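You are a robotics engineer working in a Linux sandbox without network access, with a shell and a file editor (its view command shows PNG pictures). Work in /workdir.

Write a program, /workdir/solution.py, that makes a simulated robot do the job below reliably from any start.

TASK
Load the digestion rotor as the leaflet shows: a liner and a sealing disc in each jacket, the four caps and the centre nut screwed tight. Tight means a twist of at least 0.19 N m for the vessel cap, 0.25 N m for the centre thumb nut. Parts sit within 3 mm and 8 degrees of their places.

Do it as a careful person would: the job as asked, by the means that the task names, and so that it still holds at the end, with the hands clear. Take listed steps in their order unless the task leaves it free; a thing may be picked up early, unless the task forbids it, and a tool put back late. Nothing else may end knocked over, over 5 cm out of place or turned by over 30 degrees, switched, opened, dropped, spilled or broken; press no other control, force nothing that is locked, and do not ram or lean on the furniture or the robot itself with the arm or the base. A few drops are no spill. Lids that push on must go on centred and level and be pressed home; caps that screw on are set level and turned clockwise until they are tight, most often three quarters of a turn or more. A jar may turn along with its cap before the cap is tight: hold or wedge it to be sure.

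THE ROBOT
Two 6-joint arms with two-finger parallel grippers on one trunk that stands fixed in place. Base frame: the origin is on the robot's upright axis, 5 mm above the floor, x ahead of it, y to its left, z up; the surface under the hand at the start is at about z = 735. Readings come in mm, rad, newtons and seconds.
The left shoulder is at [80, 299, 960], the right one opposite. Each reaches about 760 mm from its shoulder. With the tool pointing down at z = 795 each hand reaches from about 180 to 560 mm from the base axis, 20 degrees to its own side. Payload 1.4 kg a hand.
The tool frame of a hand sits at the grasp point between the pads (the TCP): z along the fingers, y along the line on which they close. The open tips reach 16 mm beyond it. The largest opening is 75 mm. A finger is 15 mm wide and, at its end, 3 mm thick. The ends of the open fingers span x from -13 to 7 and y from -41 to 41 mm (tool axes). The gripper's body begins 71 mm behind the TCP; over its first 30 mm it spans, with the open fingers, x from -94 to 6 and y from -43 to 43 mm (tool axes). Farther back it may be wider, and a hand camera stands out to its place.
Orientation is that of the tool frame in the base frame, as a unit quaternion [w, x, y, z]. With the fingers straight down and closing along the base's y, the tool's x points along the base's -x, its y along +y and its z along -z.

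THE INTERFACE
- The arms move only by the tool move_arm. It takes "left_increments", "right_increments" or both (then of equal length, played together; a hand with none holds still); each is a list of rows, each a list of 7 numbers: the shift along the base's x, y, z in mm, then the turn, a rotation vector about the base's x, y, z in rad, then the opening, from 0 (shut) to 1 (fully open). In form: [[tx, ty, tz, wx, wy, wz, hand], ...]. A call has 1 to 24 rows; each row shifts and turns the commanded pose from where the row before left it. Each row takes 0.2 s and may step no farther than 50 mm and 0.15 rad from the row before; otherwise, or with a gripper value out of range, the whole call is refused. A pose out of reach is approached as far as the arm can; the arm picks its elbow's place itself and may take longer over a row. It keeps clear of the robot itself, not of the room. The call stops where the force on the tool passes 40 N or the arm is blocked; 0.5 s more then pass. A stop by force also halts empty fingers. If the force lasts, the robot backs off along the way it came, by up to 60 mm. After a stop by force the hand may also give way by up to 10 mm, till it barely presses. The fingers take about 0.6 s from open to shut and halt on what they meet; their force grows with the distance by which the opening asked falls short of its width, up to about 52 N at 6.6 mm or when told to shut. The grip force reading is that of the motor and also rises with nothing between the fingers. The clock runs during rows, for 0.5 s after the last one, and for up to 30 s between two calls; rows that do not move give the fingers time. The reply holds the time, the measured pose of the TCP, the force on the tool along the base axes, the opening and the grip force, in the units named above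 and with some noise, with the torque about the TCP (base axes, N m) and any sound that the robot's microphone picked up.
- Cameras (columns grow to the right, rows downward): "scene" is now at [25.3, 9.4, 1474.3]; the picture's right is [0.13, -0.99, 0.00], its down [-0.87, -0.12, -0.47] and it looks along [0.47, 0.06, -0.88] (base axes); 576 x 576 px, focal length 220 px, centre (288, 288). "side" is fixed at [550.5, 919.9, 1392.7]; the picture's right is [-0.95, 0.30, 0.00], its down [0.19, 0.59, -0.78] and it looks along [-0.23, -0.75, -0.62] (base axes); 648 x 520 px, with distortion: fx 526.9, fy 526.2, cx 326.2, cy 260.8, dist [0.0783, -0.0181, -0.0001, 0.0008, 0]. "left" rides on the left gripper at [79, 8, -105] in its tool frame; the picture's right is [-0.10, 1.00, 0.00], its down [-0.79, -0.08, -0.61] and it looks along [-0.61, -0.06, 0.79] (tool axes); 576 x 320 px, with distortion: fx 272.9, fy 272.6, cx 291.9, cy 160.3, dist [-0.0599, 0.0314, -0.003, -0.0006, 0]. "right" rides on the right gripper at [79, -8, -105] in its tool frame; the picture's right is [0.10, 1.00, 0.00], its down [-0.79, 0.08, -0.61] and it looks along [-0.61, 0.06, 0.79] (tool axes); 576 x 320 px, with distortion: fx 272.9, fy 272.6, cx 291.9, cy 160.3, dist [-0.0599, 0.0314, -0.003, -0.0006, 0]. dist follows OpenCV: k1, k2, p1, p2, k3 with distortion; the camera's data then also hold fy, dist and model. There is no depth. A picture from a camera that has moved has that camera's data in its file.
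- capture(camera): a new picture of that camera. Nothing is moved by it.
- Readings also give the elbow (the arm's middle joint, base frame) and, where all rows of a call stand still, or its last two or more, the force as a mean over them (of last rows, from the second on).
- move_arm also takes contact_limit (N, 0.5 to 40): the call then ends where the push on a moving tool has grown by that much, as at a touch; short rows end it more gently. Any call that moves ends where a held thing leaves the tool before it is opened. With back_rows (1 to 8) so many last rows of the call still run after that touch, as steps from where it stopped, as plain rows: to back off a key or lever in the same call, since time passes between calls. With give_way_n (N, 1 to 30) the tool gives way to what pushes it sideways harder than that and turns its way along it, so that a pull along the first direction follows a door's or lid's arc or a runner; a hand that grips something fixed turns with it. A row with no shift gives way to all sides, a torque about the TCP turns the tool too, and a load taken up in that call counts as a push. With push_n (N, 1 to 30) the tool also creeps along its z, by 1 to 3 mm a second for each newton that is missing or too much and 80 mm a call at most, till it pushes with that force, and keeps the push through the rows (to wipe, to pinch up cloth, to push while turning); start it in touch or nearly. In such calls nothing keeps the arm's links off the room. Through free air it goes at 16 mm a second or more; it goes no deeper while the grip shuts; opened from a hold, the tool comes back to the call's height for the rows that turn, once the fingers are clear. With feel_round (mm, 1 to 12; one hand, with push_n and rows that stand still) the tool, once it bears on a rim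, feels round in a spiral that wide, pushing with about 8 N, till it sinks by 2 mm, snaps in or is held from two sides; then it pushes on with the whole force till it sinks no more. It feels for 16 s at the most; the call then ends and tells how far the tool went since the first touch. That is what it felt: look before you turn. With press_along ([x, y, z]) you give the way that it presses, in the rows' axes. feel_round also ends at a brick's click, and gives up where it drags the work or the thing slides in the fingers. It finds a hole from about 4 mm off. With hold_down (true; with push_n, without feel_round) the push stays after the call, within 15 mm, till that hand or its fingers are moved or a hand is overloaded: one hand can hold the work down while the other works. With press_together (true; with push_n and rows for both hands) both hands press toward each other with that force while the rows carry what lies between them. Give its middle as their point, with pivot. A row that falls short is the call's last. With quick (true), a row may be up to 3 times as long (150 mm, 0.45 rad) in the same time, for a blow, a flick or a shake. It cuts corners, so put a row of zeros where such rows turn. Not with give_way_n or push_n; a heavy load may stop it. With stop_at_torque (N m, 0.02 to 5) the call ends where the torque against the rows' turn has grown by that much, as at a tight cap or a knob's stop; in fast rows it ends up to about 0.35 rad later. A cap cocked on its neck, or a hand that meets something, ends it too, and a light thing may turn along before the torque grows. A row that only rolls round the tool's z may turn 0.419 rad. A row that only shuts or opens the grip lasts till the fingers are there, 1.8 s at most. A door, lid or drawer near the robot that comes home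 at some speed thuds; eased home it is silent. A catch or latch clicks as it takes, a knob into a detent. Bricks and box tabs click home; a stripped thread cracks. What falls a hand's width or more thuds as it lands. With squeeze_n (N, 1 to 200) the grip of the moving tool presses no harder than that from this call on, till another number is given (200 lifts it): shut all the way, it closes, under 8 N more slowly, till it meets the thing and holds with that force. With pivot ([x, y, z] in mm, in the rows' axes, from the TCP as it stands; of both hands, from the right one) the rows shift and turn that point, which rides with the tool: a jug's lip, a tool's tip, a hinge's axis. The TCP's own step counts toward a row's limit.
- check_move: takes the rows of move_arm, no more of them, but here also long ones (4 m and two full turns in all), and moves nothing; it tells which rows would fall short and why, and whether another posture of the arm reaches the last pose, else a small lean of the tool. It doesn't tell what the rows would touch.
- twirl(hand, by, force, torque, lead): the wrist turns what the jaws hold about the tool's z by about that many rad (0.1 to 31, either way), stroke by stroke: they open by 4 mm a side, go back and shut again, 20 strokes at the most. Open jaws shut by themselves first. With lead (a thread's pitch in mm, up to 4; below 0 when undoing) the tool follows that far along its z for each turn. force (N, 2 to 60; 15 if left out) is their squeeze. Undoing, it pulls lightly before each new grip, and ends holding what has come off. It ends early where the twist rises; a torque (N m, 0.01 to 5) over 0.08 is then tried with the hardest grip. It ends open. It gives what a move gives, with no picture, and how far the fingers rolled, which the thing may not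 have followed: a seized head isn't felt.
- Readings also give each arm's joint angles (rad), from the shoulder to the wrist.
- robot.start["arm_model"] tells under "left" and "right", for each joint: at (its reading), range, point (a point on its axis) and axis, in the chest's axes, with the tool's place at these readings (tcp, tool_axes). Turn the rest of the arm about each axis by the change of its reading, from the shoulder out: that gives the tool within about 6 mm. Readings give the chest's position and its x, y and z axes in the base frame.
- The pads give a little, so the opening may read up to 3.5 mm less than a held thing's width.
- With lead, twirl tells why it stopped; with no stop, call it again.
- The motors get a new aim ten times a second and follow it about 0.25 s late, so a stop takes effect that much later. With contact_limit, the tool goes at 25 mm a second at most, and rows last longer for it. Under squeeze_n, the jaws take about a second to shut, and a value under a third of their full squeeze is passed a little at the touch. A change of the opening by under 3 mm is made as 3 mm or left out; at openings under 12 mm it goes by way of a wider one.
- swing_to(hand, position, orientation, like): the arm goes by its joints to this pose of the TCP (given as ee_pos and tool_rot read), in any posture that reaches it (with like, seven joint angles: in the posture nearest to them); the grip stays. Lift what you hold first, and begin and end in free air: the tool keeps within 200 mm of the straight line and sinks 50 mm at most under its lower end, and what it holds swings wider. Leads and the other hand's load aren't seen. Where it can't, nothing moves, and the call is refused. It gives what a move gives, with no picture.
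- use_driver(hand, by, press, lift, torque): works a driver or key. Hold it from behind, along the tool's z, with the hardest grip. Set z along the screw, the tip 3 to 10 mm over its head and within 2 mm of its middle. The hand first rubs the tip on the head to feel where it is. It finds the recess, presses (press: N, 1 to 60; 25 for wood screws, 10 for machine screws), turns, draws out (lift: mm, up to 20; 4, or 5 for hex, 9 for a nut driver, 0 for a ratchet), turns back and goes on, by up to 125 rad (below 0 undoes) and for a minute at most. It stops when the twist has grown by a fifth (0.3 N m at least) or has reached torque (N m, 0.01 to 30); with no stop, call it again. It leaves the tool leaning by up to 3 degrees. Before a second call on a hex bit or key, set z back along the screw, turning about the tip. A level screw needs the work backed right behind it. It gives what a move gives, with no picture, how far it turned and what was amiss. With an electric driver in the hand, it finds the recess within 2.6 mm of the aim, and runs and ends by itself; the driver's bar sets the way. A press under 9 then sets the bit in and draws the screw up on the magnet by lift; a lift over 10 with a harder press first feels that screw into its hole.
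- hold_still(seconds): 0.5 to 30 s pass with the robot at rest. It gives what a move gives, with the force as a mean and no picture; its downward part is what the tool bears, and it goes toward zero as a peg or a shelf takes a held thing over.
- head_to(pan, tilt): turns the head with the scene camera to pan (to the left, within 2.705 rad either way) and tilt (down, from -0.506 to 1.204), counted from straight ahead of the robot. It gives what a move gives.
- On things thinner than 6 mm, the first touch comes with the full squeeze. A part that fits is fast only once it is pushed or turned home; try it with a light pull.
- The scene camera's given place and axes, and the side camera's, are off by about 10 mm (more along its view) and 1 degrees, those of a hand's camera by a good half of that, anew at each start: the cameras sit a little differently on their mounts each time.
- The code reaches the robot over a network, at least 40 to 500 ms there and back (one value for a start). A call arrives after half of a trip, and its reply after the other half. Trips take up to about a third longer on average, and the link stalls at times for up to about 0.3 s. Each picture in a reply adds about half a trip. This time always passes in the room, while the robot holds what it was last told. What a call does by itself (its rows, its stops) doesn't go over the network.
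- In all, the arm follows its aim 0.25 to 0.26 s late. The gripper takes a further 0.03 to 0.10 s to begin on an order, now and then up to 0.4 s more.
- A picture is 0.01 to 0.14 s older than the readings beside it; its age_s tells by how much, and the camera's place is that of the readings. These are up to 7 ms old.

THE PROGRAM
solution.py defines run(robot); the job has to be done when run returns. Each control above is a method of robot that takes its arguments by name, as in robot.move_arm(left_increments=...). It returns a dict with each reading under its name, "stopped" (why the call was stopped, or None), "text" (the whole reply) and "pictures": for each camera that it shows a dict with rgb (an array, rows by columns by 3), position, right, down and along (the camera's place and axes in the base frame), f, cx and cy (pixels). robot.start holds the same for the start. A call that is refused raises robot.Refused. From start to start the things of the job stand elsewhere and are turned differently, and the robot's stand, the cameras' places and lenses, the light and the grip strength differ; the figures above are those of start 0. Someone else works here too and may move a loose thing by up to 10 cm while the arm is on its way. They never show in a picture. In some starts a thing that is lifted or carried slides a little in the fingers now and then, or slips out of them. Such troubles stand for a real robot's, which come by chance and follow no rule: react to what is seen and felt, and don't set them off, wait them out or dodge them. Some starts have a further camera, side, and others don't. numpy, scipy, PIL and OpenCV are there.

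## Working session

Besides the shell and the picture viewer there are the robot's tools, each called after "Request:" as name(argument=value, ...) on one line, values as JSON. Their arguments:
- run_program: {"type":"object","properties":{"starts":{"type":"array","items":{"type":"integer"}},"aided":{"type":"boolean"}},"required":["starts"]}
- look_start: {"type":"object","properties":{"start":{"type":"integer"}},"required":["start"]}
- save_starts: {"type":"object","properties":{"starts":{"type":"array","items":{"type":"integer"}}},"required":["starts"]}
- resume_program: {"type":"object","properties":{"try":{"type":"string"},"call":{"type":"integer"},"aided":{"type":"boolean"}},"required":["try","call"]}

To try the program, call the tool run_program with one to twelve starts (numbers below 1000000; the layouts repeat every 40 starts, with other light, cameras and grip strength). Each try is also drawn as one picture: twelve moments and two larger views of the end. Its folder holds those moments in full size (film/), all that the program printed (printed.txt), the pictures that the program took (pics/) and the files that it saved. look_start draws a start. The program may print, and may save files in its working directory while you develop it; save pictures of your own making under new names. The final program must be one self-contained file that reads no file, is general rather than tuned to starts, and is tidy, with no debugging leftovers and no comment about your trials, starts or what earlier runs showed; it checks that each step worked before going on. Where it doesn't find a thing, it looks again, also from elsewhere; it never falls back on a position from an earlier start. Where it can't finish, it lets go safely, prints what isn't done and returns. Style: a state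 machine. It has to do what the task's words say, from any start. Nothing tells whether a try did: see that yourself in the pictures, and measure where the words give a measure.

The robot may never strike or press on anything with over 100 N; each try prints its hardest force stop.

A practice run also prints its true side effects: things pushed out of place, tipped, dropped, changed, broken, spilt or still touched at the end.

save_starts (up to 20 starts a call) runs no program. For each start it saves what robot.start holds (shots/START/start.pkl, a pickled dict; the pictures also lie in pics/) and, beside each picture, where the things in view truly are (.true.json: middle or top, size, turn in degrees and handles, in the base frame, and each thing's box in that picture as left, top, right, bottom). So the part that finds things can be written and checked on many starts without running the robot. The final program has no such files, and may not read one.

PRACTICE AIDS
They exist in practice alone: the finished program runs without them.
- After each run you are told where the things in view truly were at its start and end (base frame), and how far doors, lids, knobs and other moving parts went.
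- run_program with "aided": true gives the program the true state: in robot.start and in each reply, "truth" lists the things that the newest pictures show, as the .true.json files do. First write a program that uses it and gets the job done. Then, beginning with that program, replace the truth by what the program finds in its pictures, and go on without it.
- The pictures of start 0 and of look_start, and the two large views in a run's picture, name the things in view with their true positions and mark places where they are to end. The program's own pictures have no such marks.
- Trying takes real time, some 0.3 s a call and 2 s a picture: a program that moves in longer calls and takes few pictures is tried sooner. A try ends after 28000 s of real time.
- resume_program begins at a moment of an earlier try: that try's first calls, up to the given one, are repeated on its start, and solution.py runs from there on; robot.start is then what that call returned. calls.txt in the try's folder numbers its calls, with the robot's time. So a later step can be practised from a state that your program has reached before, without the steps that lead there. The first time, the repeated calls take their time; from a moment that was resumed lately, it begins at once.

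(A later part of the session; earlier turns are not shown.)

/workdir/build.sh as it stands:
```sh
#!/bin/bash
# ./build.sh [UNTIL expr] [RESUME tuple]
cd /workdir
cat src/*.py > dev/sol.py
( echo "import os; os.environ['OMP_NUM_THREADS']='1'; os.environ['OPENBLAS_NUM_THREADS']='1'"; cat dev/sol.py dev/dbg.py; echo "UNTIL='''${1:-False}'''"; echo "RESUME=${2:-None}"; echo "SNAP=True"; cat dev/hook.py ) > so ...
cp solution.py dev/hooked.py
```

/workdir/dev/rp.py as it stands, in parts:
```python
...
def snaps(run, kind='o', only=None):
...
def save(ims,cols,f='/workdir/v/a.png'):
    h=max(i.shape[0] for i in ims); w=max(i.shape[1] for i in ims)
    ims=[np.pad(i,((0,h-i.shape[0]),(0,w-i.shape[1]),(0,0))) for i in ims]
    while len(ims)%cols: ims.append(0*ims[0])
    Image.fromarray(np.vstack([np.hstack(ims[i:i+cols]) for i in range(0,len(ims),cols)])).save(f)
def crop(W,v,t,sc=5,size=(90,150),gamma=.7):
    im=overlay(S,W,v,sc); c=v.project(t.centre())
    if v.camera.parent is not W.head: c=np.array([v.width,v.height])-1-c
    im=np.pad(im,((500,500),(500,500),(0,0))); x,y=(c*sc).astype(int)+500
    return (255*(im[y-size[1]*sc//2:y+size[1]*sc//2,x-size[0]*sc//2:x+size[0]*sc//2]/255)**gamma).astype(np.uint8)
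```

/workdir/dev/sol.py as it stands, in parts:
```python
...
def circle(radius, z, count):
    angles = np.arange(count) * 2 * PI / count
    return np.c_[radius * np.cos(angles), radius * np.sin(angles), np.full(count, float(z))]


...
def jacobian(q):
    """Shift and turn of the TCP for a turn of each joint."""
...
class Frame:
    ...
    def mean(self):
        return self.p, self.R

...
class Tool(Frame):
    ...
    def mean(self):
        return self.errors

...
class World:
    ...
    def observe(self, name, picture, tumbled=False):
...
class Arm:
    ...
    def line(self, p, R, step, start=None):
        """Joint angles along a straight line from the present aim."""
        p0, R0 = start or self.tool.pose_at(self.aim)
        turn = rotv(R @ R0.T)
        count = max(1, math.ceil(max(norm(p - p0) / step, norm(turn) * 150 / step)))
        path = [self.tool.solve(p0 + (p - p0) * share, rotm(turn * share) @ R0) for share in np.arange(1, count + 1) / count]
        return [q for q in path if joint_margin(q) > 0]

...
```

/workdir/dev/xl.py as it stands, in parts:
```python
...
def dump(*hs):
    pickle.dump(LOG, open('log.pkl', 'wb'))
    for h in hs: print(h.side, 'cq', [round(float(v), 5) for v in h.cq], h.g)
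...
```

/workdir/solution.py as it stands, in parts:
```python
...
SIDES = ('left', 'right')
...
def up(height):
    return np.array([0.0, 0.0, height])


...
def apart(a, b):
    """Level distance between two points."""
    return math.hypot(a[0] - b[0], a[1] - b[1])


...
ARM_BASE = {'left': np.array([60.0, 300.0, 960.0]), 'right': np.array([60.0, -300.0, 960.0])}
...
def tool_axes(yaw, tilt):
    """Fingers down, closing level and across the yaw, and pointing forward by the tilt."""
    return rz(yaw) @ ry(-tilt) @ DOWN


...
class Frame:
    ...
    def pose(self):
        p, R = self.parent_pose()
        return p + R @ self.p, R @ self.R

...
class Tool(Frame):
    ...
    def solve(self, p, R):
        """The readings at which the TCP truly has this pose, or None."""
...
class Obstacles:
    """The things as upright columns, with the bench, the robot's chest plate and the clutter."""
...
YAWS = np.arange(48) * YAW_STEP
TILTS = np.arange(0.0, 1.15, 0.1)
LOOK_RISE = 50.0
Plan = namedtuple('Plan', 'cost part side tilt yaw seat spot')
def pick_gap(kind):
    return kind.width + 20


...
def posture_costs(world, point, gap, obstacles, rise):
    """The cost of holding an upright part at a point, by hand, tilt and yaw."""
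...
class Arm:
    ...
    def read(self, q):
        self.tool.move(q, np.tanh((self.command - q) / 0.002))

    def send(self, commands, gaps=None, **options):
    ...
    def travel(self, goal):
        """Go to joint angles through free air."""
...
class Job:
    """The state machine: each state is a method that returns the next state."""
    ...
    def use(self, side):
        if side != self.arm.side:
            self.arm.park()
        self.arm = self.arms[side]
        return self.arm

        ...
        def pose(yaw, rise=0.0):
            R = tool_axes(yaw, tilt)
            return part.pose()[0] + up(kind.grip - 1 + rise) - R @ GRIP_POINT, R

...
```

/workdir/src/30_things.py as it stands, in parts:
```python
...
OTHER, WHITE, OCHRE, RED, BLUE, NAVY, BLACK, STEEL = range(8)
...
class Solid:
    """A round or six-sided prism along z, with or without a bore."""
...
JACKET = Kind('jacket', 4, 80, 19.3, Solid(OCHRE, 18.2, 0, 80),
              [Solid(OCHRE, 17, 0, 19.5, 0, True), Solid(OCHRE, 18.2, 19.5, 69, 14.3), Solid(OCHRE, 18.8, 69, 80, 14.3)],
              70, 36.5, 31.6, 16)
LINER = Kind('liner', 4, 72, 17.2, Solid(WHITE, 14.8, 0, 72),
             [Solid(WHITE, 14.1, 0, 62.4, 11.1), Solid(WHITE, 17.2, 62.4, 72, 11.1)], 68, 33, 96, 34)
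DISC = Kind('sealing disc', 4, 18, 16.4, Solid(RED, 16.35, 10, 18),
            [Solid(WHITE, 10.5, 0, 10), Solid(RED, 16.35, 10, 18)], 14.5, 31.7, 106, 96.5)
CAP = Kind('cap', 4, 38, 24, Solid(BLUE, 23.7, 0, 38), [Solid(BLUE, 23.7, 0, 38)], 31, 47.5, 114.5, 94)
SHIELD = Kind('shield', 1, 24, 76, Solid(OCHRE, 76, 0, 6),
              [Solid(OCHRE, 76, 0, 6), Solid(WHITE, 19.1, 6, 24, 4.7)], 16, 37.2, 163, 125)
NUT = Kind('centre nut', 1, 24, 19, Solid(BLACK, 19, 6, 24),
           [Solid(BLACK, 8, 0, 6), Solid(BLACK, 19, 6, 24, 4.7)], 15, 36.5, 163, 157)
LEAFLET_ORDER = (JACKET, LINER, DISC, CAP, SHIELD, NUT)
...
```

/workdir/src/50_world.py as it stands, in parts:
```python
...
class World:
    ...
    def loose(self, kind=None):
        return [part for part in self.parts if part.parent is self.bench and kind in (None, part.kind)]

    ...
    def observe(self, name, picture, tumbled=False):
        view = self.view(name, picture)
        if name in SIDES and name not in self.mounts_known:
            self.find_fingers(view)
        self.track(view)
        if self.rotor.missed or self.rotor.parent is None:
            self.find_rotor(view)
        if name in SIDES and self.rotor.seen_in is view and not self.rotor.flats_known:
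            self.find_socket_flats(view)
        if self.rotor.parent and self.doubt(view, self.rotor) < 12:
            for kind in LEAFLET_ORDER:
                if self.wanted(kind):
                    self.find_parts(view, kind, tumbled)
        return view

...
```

View /workdir/v/a.png

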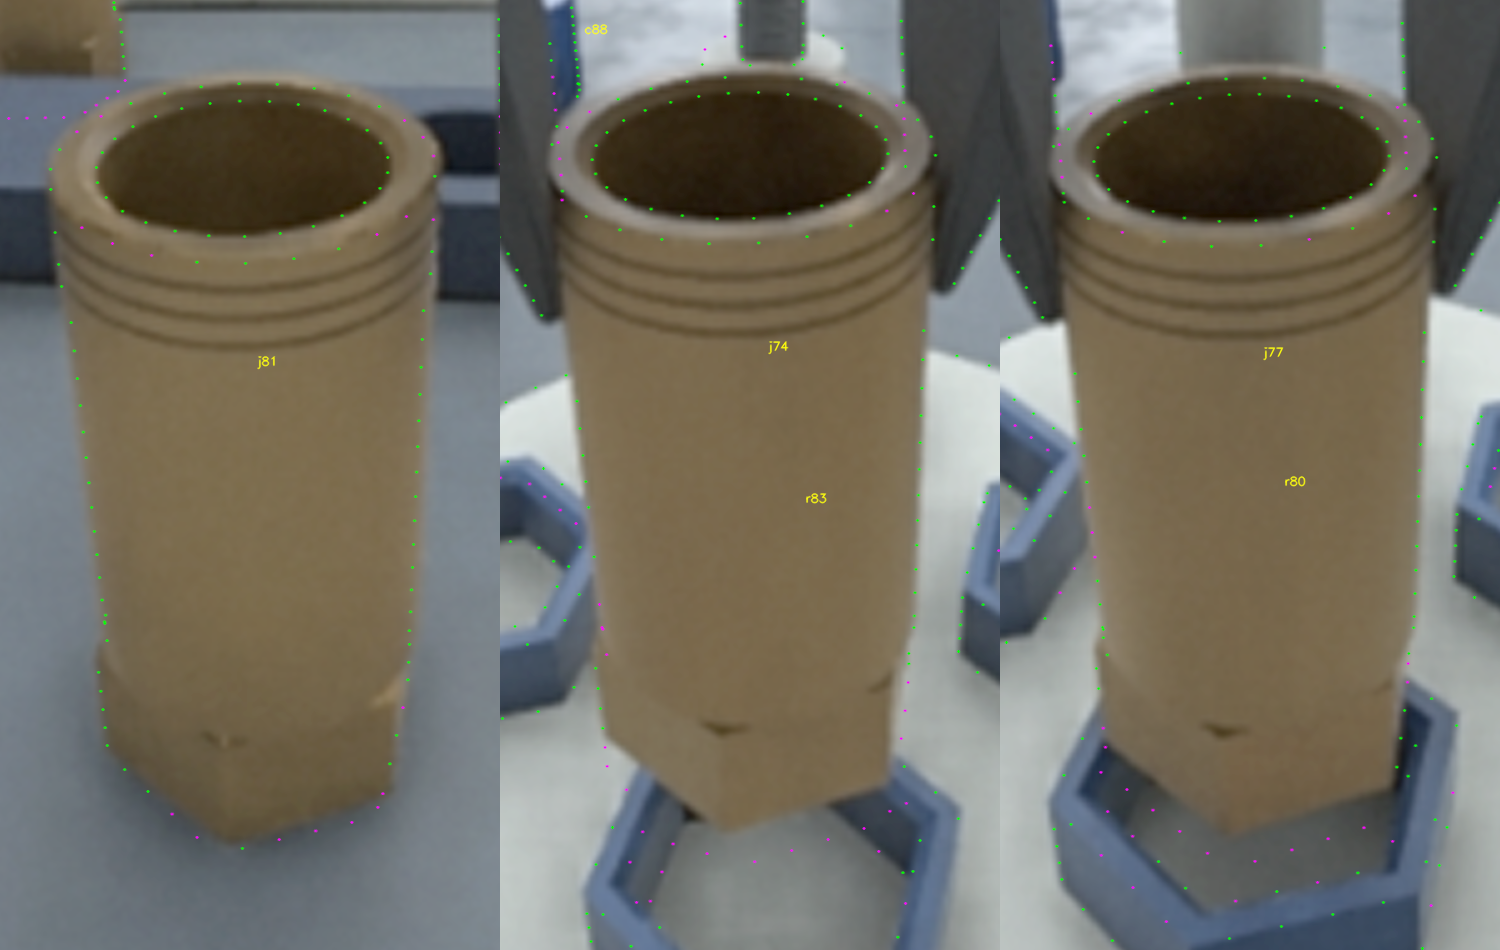

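```bash
cd /workdir; python3 - <<'EOF'
p='src/30_things.py'; s=open(p).read()
s=s.replace("[Solid(OCHRE, 17, 0, 19.5, 0, True), Solid(OCHRE, 18.2, 19.5, 69, 14.3), Solid(OCHRE, 18.8, 69, 80, 14.3)]","[Solid(OCHRE, 17, 0, 16, 0, True), Solid(OCHRE, 18.7, 16, 80, 14.6)]")
open(p,'w').write(s)
p='src/50_world.py'; s=open(p).read()
s=s.replace("            for kind in LEAFLET_ORDER:\n                if self.wanted","            for kind in (SHIELD, JACKET, CAP, DISC, LINER, NUT):\n                if self.wanted")
open(p,'w').write(s)
EOF
./build.sh; cat >> solution.py <<'EOF'

def _choose(self):
    if not hasattr(self, 'todo'):
        W = self.world; self.todo = []
        for kind in LEAFLET_ORDER:
            ps = sorted(W.loose(kind), key=lambda p: abs(min(apart(p.p, ARM_BASE[s]) for s in SIDES) - 400))
            self.todo += list(zip((ps * 2)[:2], (3, 7)))
        self.todo.sort(key=lambda x: -x[0].p[1])
    while self.todo:
        part, t = self.todo.pop(0); kind = part.kind
        c = posture_costs(self.world, part.pose()[0] + up(kind.grip), pick_gap(kind), Obstacles(self.world, [part]), LOOK_RISE)[:, t]
        s, y = np.unravel_index(c.argmin(), c.shape)
        if c.min() > 5 or part.missed: continue
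        self.plan = Plan(c.min(), part, SIDES[s], TILTS[t], YAWS[y], None, part.pose()[0])
        return self.approach
    arm = self.use('left'); arm.travel(arm.tool.solve(np.array([450, 200, 960.]), tool_axes(-0.6, 0.6)))
    rng = np.random.default_rng(1); q0 = arm.tool.q; D = []
    for i in range(120):
        aim = q0 + rng.normal(0, 0.004 if i % 4 < 2 else 0.012, 6); q = arm.tool.q; c0 = arm.command
        c = aim + np.array([5, 14, 8, 9, 10, 7]) * 1e-3 * np.sign(aim - q); n = (1, 4)[i // 20 % 2]
        arm.send(list(np.linspace(c0, c, n + 1)[1:])); D.append((n, q, c0, c, arm.tool.q))
    pickle.dump(D, open('steps.pkl', 'wb'))
Job.choose = _choose
Job.make_plan = lambda self, *a: self.plan
EOF
```

```text
(no output)
```

Request:
run_program(starts=[0,4,7,22], aided=true)

```text
start 0: the program ran to its end; ended at 428 s after 272 calls; force stops 0; side effects: none; picture: runs/018_start0/film.png
truly, at the start (base frame, mm): pressure jacket middle [410.0, 337.0, 775.0], turned -40.0 degrees; sample liner middle [451.0, 263.0, 771.0], turned -116.0 degrees; sealing disc middle [207.0, -15.0, 744.0], turned 150.0 degrees; pressure jacket middle [598.0, 395.0, 775.0], turned 15.0 degrees; sample liner middle [316.0, 394.0, 771.0], turned -119.0 degrees; sealing disc middle [370.0, 199.0, 744.0], turned 57.0 degrees; pressure jacket middle [445.0, 482.0, 775.0], turned 100.0 degrees; sample liner middle [371.0, 492.0, 771.0], turned -125.0 degrees; sealing disc middle [605.0, 32.0, 744.0], turned 71.0 degrees; pressure jacket middle [678.0, 99.0, 775.0], turned -111.0 degrees; sample liner middle [255.0, 209.0, 771.0], turned 98.0 degrees; sealing disc middle [298.0, 8.0, 744.0], turned -138.0 degrees; rotor shield middle [426.0, -161.0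, 747.0], turned -88.0 degrees; vessel cap middle [255.0, -85.0, 754.0], turned -103.0 degrees; vessel cap middle [465.0, -337.0, 754.0], turned 78.0 degrees; vessel cap middle [584.0, -360.0, 754.0], turned -101.0 degrees
truly, at the end (base frame, mm): pressure jacket middle [413.0, 338.0, 775.0], turned -40.0 degrees; sample liner middle [452.0, 261.0, 771.0], turned -116.0 degrees; sealing disc middle [207.0, -15.0, 744.0], turned 150.0 degrees; pressure jacket middle [598.0, 395.0, 775.0], turned 15.0 degrees; sample liner middle [316.0, 394.0, 771.0], turned -119.0 degrees; sealing disc middle [371.0, 201.0, 744.0], turned 60.0 degrees; pressure jacket middle [448.0, 484.0, 775.0], turned 99.0 degrees; sample liner middle [376.0, 498.0, 771.0], turned -126.0 degrees; sealing disc middle [605.0, 32.0, 744.0], turned 71.0 degrees; pressure jacket middle [678.0, 99.0, 775.0], turned -111.0 degrees; sample liner middle [255.0, 209.0, 771.0], turned 98.0 degrees; sealing disc middle [299.0, 9.0, 744.0], turned -138.0 degrees; rotor shield middle [424.0, -161.0, 747.0], turned -88.0 degrees; vessel cap middle [255.0, -86.0, 754.0], turned -103.0 degrees; vessel cap middle [464.0, -338.0, 754.0], turned 77.0 degrees; vessel cap middle [584.0, -360.0, 754.0], turned -101.0 degrees
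t428 w344 n272 [0, 0, 0, 0, 0, 0] 0 survey1 choose13 approa12 grasp10 set_do10

start 4: the program ran to its end; ended at 47 s after 21 calls; force stops 0; side effects: none; picture: runs/018_start4/film.png
truly, at the start (base frame, mm): pressure jacket middle [303.0, 433.0, 783.0], turned 6.0 degrees; sample liner middle [522.0, 442.0, 779.0], turned -99.0 degrees; sealing disc middle [458.0, 168.0, 752.0], turned -117.0 degrees; pressure jacket middle [416.0, 413.0, 783.0], turned 76.0 degrees; sample liner middle [342.0, 265.0, 779.0], turned -74.0 degrees; sealing disc middle [399.0, 226.0, 752.0], turned 78.0 degrees; pressure jacket middle [273.0, 238.0, 783.0], turned -72.0 degrees; sample liner middle [299.0, 334.0, 779.0], turned -150.0 degrees; sealing disc middle [385.0, -189.0, 752.0], turned 31.0 degrees; pressure jacket middle [619.0, 225.0, 783.0], turned -70.0 degrees; sample liner middle [609.0, 63.0, 779.0], turned -89.0 degrees; sealing disc middle [267.0, -294.0, 752.0], turned -2.0 degrees; rotor shield middle [513.0, -255.0, 755.0], turned -173.0 degrees; vessel cap middle [539.0, -409.0, 762.0], turned -165.0 degrees; vessel cap middle [300.0, -162.0, 762.0], turned -166.0 degrees; vessel cap middle [428.0, -457.0, 762.0], turned -91.0 degrees
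truly, at the end (base frame, mm): pressure jacket middle [303.0, 433.0, 783.0], turned 6.0 degrees; sample liner middle [522.0, 442.0, 779.0], turned -99.0 degrees; sealing disc middle [458.0, 168.0, 752.0], turned -117.0 degrees; pressure jacket middle [416.0, 413.0, 783.0], turned 76.0 degrees; sample liner middle [342.0, 265.0, 779.0], turned -74.0 degrees; sealing disc middle [399.0, 226.0, 752.0], turned 78.0 degrees; pressure jacket middle [273.0, 238.0, 783.0], turned -72.0 degrees; sample liner middle [299.0, 334.0, 779.0], turned -150.0 degrees; sealing disc middle [385.0, -189.0, 752.0], turned 31.0 degrees; pressure jacket middle [619.0, 225.0, 783.0], turned -70.0 degrees; sample liner middle [609.0, 63.0, 779.0], turned -89.0 degrees; sealing disc middle [267.0, -294.0, 752.0], turned -2.0 degrees; rotor shield middle [513.0, -255.0, 755.0], turned -173.0 degrees; vessel cap middle [539.0, -409.0, 762.0], turned -165.0 degrees; vessel cap middle [300.0, -162.0, 762.0], turned -166.0 degrees; vessel cap middle [428.0, -457.0, 762.0], turned -91.0 degrees
"solution.py", line 1747, in call
    s.n += 1; d = getattr(s.r, name)(**kw); s.t = d.get('time_s', s.t)
                  ~~~~~~~~~~~~~~~~~~^^^^^^
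           ~~~~~~~~~~~~^^
Refused: row 1 steps farther than a row can; nothing moved

t46 w42 n21 [0, 0, 0, 0, 0, 0] 0 survey1 choose2 approa2

start 7: the program ran to its end; ended at 380 s after 260 calls; force stops 0; side effects: none; picture: runs/018_start7/film.png
truly, at the start (base frame, mm): pressure jacket middle [576.0, 156.0, 781.0], turned 18.0 degrees; sample liner middle [318.0, 425.0, 777.0], turned -161.0 degrees; sealing disc middle [243.0, 116.0, 750.0], turned -165.0 degrees; pressure jacket middle [272.0, -12.0, 781.0], turned 31.0 degrees; sample liner middle [555.0, 356.0, 777.0], turned -145.0 degrees; sealing disc middle [293.0, 338.0, 750.0], turned 131.0 degrees; pressure jacket middle [408.0, 449.0, 781.0], turned 116.0 degrees; sample liner middle [553.0, 12.0, 777.0], turned -41.0 degrees; sealing disc middle [230.0, -174.0, 750.0], turned 5.0 degrees; pressure jacket middle [227.0, 255.0, 781.0], turned -122.0 degrees; sample liner middle [408.0, 149.0, 777.0], turned -108.0 degrees; sealing disc middle [312.0, 119.0, 750.0], turned -145.0 degrees; rotor shield middle [359.0, -287.0, 753.0], turned 105.0 degrees; vessel cap middle [451.0, -459.0, 760.0], turned -66.0 degrees; vessel cap middle [351.0, -509.0, 760.0], turned 14.0 degrees; vessel cap middle [616.0, -76.0, 760.0], turned 117.0 degrees
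truly, at the end (base frame, mm): pressure jacket middle [576.0, 155.0, 781.0], turned 17.0 degrees; sample liner middle [318.0, 425.0, 777.0], turned -161.0 degrees; sealing disc middle [241.0, 117.0, 750.0], turned -164.0 degrees; pressure jacket middle [272.0, -12.0, 781.0], turned 31.0 degrees; sample liner middle [555.0, 356.0, 777.0], turned -145.0 degrees; sealing disc middle [293.0, 338.0, 750.0], turned 131.0 degrees; pressure jacket middle [414.0, 444.0, 781.0], turned 116.0 degrees; sample liner middle [553.0, 12.0, 777.0], turned -41.0 degrees; sealing disc middle [230.0, -174.0, 750.0], turned 5.0 degrees; pressure jacket middle [227.0, 255.0, 781.0], turned -122.0 degrees; sample liner middle [408.0, 149.0, 777.0], turned -108.0 degrees; sealing disc middle [310.0, 117.0, 750.0], turned -145.0 degrees; rotor shield middle [361.0, -288.0, 753.0], turned 105.0 degrees; vessel cap middle [452.0, -461.0, 760.0], turned -66.0 degrees; vessel cap middle [356.0, -514.0, 760.0], turned 14.0 degrees; vessel cap middle [616.0, -76.0, 760.0], turned 117.0 degrees
t380 w313 n260 [0, 0, 0, 0, 0, 0] 0 survey1 choose12 approa11 grasp9 set_do9

start 22: the program ran to its end; ended at 373 s after 260 calls; force stops 0; side effects: none; picture: runs/018_start22/film.png
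truly, at the start (base frame, mm): pressure jacket middle [335.0, 69.0, 782.0], turned 105.0 degrees; sample liner middle [387.0, 225.0, 778.0], turned 132.0 degrees; sealing disc middle [447.0, 101.0, 751.0], turned -37.0 degrees; pressure jacket middle [450.0, 199.0, 782.0], turned -43.0 degrees; sample liner middle [631.0, -54.0, 778.0], turned -97.0 degrees; sealing disc middle [367.0, 125.0, 751.0], turned 1.0 degrees; pressure jacket middle [637.0, 135.0, 782.0], turned 139.0 degrees; sample liner middle [468.0, 291.0, 778.0], turned -46.0 degrees; sealing disc middle [313.0, -20.0, 751.0], turned -39.0 degrees; pressure jacket middle [482.0, 429.0, 782.0], turned 79.0 degrees; sample liner middle [306.0, 193.0, 778.0], turned 80.0 degrees; sealing disc middle [217.0, -294.0, 751.0], turned 43.0 degrees; rotor shield middle [476.0, -286.0, 754.0], turned 74.0 degrees; vessel cap middle [244.0, -472.0, 761.0], turned -112.0 degrees; vessel cap middle [275.0, -239.0, 761.0], turned -3.0 degrees; vessel cap middle [582.0, -112.0, 761.0], turned 56.0 degrees
truly, at the end (base frame, mm): pressure jacket middle [335.0, 69.0, 782.0], turned 105.0 degrees; sample liner middle [388.0, 225.0, 778.0], turned 132.0 degrees; sealing disc middle [448.0, 102.0, 751.0], turned -37.0 degrees; pressure jacket middle [449.0, 199.0, 782.0], turned -42.0 degrees; sample liner middle [631.0, -54.0, 778.0], turned -97.0 degrees; sealing disc middle [367.0, 125.0, 751.0], turned 1.0 degrees; pressure jacket middle [637.0, 135.0, 782.0], turned 139.0 degrees; sample liner middle [470.0, 293.0, 778.0], turned -47.0 degrees; sealing disc middle [311.0, -19.0, 751.0], turned -40.0 degrees; pressure jacket middle [482.0, 429.0, 782.0], turned 79.0 degrees; sample liner middle [306.0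, 193.0, 778.0], turned 80.0 degrees; sealing disc middle [217.0, -294.0, 751.0], turned 43.0 degrees; rotor shield middle [479.0, -284.0, 754.0], turned 74.0 degrees; vessel cap middle [244.0, -472.0, 761.0], turned -112.0 degrees; vessel cap middle [275.0, -239.0, 761.0], turned -3.0 degrees; vessel cap middle [582.0, -108.0, 761.0], turned 52.0 degrees
t373 w308 n260 [0, 0, 0, 0, 0, 0] 0 survey1 choose13 approa12 grasp9 set_do9
```

```bash
cd /workdir; wc -l src/*.py | tail -9; grep -v '^     #' runs/018_start4/out.txt | tail -32 | head -12| cut -c1-200; cat > dev/t7.py <<'EOF'
import pickle, numpy as np, cv2
from PIL import Image
im=np.full((3*280,6*280,3),255,np.uint8)
for r,k in enumerate((0,7,22)):
    D=pickle.load(open(f'../runs/018_start{k}/steps.pkl','rb'))
    n=np.array([d[0] for d in D]); q,c0,c,q1=[np.array([d[i] for d in D])*1e3 for i in (1,2,3,4)]
    s=np.sign(c-q); x=(c-q)*s; y=(q1-q)*s; rev=np.sign(c0-q)!=s
    for j in range(6):
        P=lambda a,b:(int(j*280+10+a*6),int(r*280+250-b*6))
        for g in range(0,41,10): cv2.line(im,P(g,0),P(g,40),(220,)*3); cv2.line(im,P(0,g),P(40,g),(220,)*3)
        cv2.line(im,P(0,0),P(40,40),(200,)*3)
        for i in range(len(D)):
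            if x[i,j]<44 and y[i,j]<41: cv2.circle(im,P(x[i,j],y[i,j]),2,[(255,0,0),(255,170,0),(0,0,255),(0,190,190)][int(rev[i,j])+2*int(n[i]>1)],-1)
Image.fromarray(im).save('../v/a.png')
EOF
cd dev; python3 t7.py
```

```text
  200 src/10_geometry.py
  130 src/20_belief.py
  122 src/30_things.py
  257 src/40_view.py
  290 src/50_world.py
  233 src/60_plan.py
  134 src/70_arm.py
  347 src/80_job.py
 1713 total
  File "solution.py", line 1537, in approach
    arm.travel(arm.tool.solve(expected + up(part.kind.grip + LOOK_RISE) - R @ GRIP_POINT, R))
    ~~~~~~~~~~^^^^^^^^^^^^^^^^^^^^^^^^^^^^^^^^^^^^^^^^^^^^^^^^^^^^^^^^^^^^^^^^^^^^^^^^^^^^^^^
  File "solution.py", line 1308, in travel
    self.follow(self.spaced(path[1:]))
    ~~~~~~~~~~~^^^^^^^^^^^^^^^^^^^^^^^
  File "solution.py", line 1287, in follow
    self.send(commands, gaps, **options)
    ~~~~~~~~~^^^^^^^^^^^^^^^^^^^^^^^^^^^
  File "solution.py", line 1267, in send
    self.reply = self.robot.move_arm(**{self.side + '_increments': rows}, **options)
                 ~~~~~~~~~~~~~~~~~~~^^^^^^^^^^^^^^^^^^^^^^^^^^^^^^^^^^^^^^^^^^^^^^^^
```

View /workdir/v/a.png

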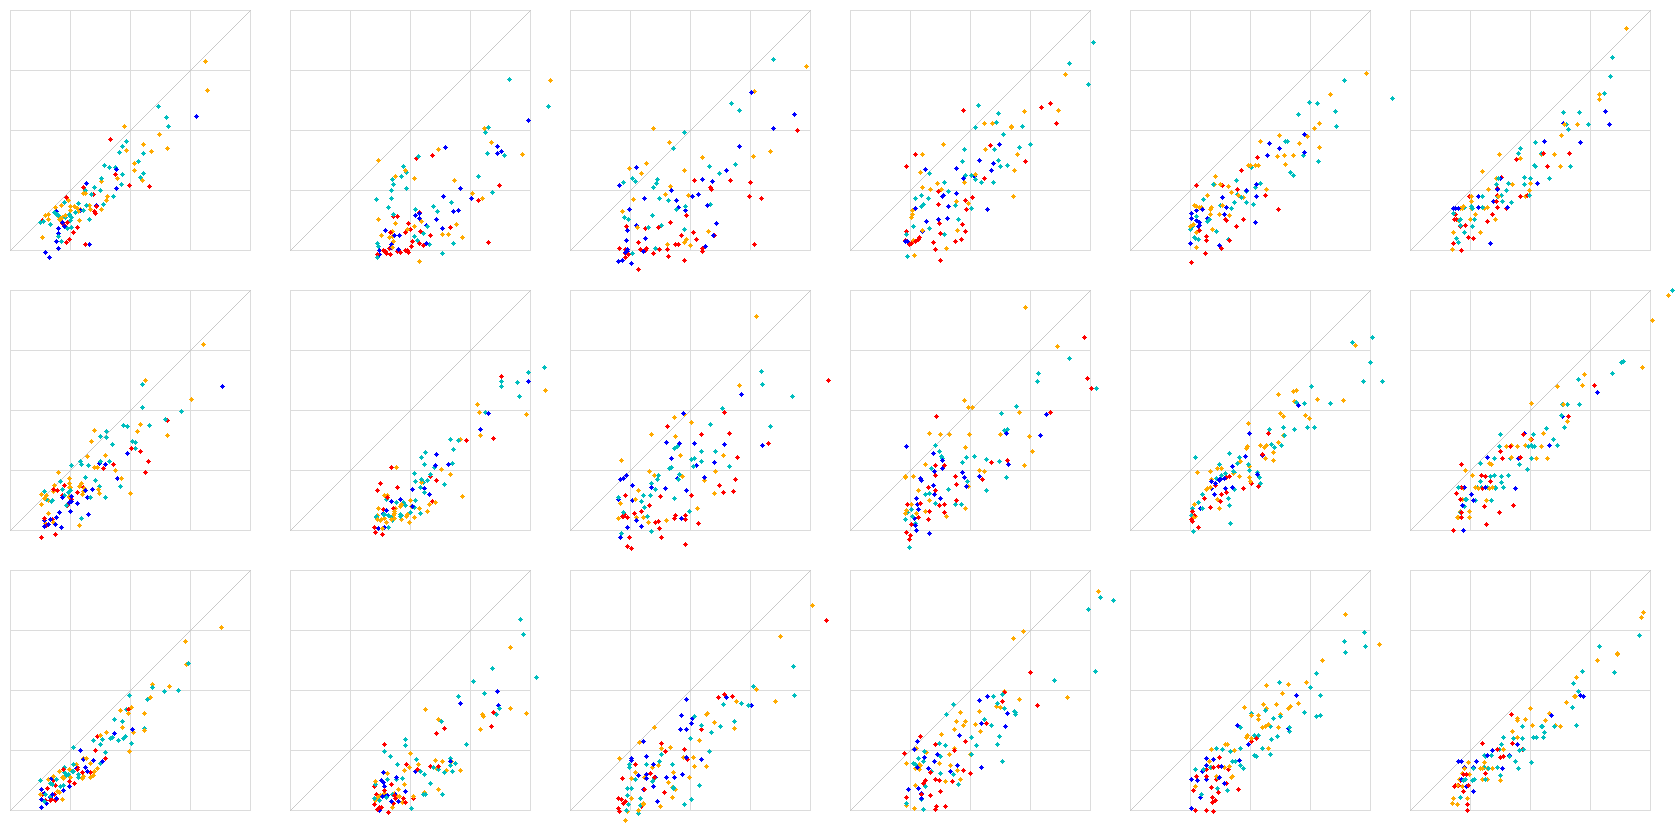

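```bash
cd /workdir; cat > dev/t8.py <<'EOF'
import pickle, numpy as np
from sol import *
np.set_printoptions(precision=2,suppress=True,linewidth=200)
for r,k in enumerate((0,7,22)):
    D=pickle.load(open(f'../runs/018_start{k}/steps.pkl','rb'))
    n=np.array([d[0] for d in D]); q,c0,c,q1=[np.array([d[i] for d in D])*1e3 for i in (1,2,3,4)]
    s=np.sign(c-q); lag=c-q1; R=[]
    for j in range(6):
        X=np.c_[np.ones(len(D)),s[:,j],(c-q)[:,j]-s[:,j]*[5,14,8,9,10,7][j],(c0-q)[:,j]]
        b=np.linalg.lstsq(X,lag[:,j],rcond=None)[0]; e=lag[:,j]-X@b
        X2=np.c_[X,np.delete(c-c0,j,1)]; b2=np.linalg.lstsq(X2,lag[:,j],rcond=None)[0]; e2=lag[:,j]-X2@b2
        print(k,j,b,'sd %.1f (%.1f %.1f)'%(e.std(),e[n==1].std(),e[n==4].std()),b2[4:],'sd %.1f'%e2.std(),'ac %.2f'%np.corrcoef(e[1:],e[:-1])[0,1]); R.append(e)
    R=np.array(R); J=jacobian(q1.mean(0)/1e3); print('cart sd',(J@R/1e3).std(1)*[1,1,1,1e3,1e3,1e3])
print(np.corrcoef(R))
EOF
cd dev; python3 t8.py; grep -n "move" ../runs/018_start4/out.txt | tail -4 | cut -c1-150
```

```text
0 0 [0.49 3.69 0.16 0.19] sd 2.4 (2.6 2.2) [-0.    0.01  0.01 -0.   -0.01] sd 2.4 ac 0.09
0 1 [-4.46 12.43  0.22 -0.02] sd 3.2 (3.7 2.7) [-0.    0.01  0.   -0.    0.01] sd 3.2 ac 0.22
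0 2 [4.63 6.55 0.21 0.03] sd 4.2 (4.3 3.8) [ 0.   -0.04 -0.03  0.   -0.02] sd 4.0 ac 0.02
0 3 [-2.85  5.7   0.15  0.01] sd 3.7 (3.8 3.2) [-0.01  0.04  0.03  0.    0.01] sd 3.5 ac 0.11
0 4 [1.12 7.13 0.2  0.05] sd 2.9 (2.8 3.0) [ 0.    0.   -0.    0.   -0.01] sd 2.9 ac -0.14
0 5 [0.51 4.57 0.11 0.13] sd 2.8 (2.6 2.8) [ 0.02 -0.01 -0.01  0.01  0.02] sd 2.6 ac 0.15
cart sd [0.95 0.88 1.46 2.44 4.35 2.77]
7 0 [1.99 3.14 0.16 0.12] sd 2.1 (2.2 1.9) [ 0.01 -0.01 -0.01 -0.01 -0.  ] sd 2.0 ac 0.02
7 1 [-0.39 13.55  0.08 -0.02] sd 2.7 (3.2 1.9) [ 0.02  0.02  0.01  0.01 -0.  ] sd 2.7 ac 0.24
7 2 [-1.9   5.72  0.3   0.11] sd 4.5 (5.0 3.8) [-0.01 -0.05 -0.03 -0.   -0.02] sd 4.2 ac 0.16
7 3 [2.5  5.69 0.22 0.04] sd 3.9 (4.2 3.5) [ 0.02  0.03  0.04 -0.01  0.03] sd 3.7 ac 0.11
7 4 [-1.2   6.95  0.14  0.01] sd 2.5 (2.4 2.7) [ 0.    0.    0.    0.03 -0.01] sd 2.5 ac -0.04
7 5 [-0.79  4.42  0.11  0.08] sd 2.6 (2.8 2.3) [ 0.02 -0.    0.01 -0.01  0.01] sd 2.5 ac 0.09
cart sd [0.99 0.74 1.28 2.42 4.32 2.27]
22 0 [-0.89  3.66  0.1   0.01] sd 1.7 (1.8 1.6) [ 0.01  0.02  0.01 -0.01 -0.01] sd 1.6 ac -0.11
22 1 [ 2.85 12.5   0.15 -0.07] sd 2.7 (2.8 2.5) [ 0.03  0.03  0.01 -0.01  0.02] sd 2.5 ac 0.15
22 2 [-1.63  7.17  0.16 -0.1 ] sd 3.3 (3.4 3.0) [-0.01 -0.01 -0.02  0.02 -0.  ] sd 3.2 ac 0.12
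22 3 [-2.52  5.44  0.16 -0.04] sd 3.2 (3.4 2.9) [ 0.01  0.02  0.03 -0.01 -0.01] sd 3.1 ac 0.08
22 4 [-1.1   6.99  0.16  0.04] sd 2.7 (2.8 2.6) [-0.02 -0.   -0.02  0.   -0.  ] sd 2.6 ac -0.07
22 5 [-0.07  4.74  0.13 -0.04] sd 2.3 (2.1 2.5) [ 0.02  0.01  0.   -0.    0.  ] sd 2.3 ac 0.09
cart sd [0.75 0.63 1.03 2.07 3.54 2.27]
[[ 1.    0.13 -0.03  0.01 -0.48 -0.47]
 [ 0.13  1.   -0.47  0.25 -0.2  -0.02]
 [-0.03 -0.47  1.   -0.58 -0.02  0.05]
 [ 0.01  0.25 -0.58  1.   -0.08 -0.07]
 [-0.48 -0.2  -0.02 -0.08  1.    0.35]
 [-0.47 -0.02  0.05 -0.07  0.35  1.  ]]
21:     #18 move l n24 t45 p [266.8 516.2 872.1] e [ 46.6 -20.9   6.9] [-129   59 -106   70  -95 -163] F [ 2  2 -1] Tz -0.06 gap 53.1
22:     #19 move l n4 t46 p [217.8 537.8 868.6] e [-2.2  0.6  3.3] [  8 -13  -4  15  -4 -12] F [3 2 1] Tz -0.05 gap 53.1
44:    self.reply = self.robot.move_arm(**{self.side + '_increments': rows}, **options)
54:Refused: row 1 steps farther than a row can; nothing moved
```

```bash
cd /workdir; cat > dev/t6.py <<'EOF'
from rp import *
ims=[]; seen={}
for run in ('018_start7','018_start0'):
  for n,j,(name,pic,a,k,truth) in snaps(run):
    t=j.plan and j.plan.part
    if not t or not isinstance(t.parent,Tool) or t.kind is JACKET or (t.kind.name,j.plan.tilt) in seen: continue
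    seen[t.kind.name,j.plan.tilt]=1
    W=j.world; v=W.observe(name,pic)
    ims.append(crop(W,v,t,3,(120,140)))
save(ims,5)
EOF
cd dev; python3 t6.py && echo ok
```

```text
ok
```

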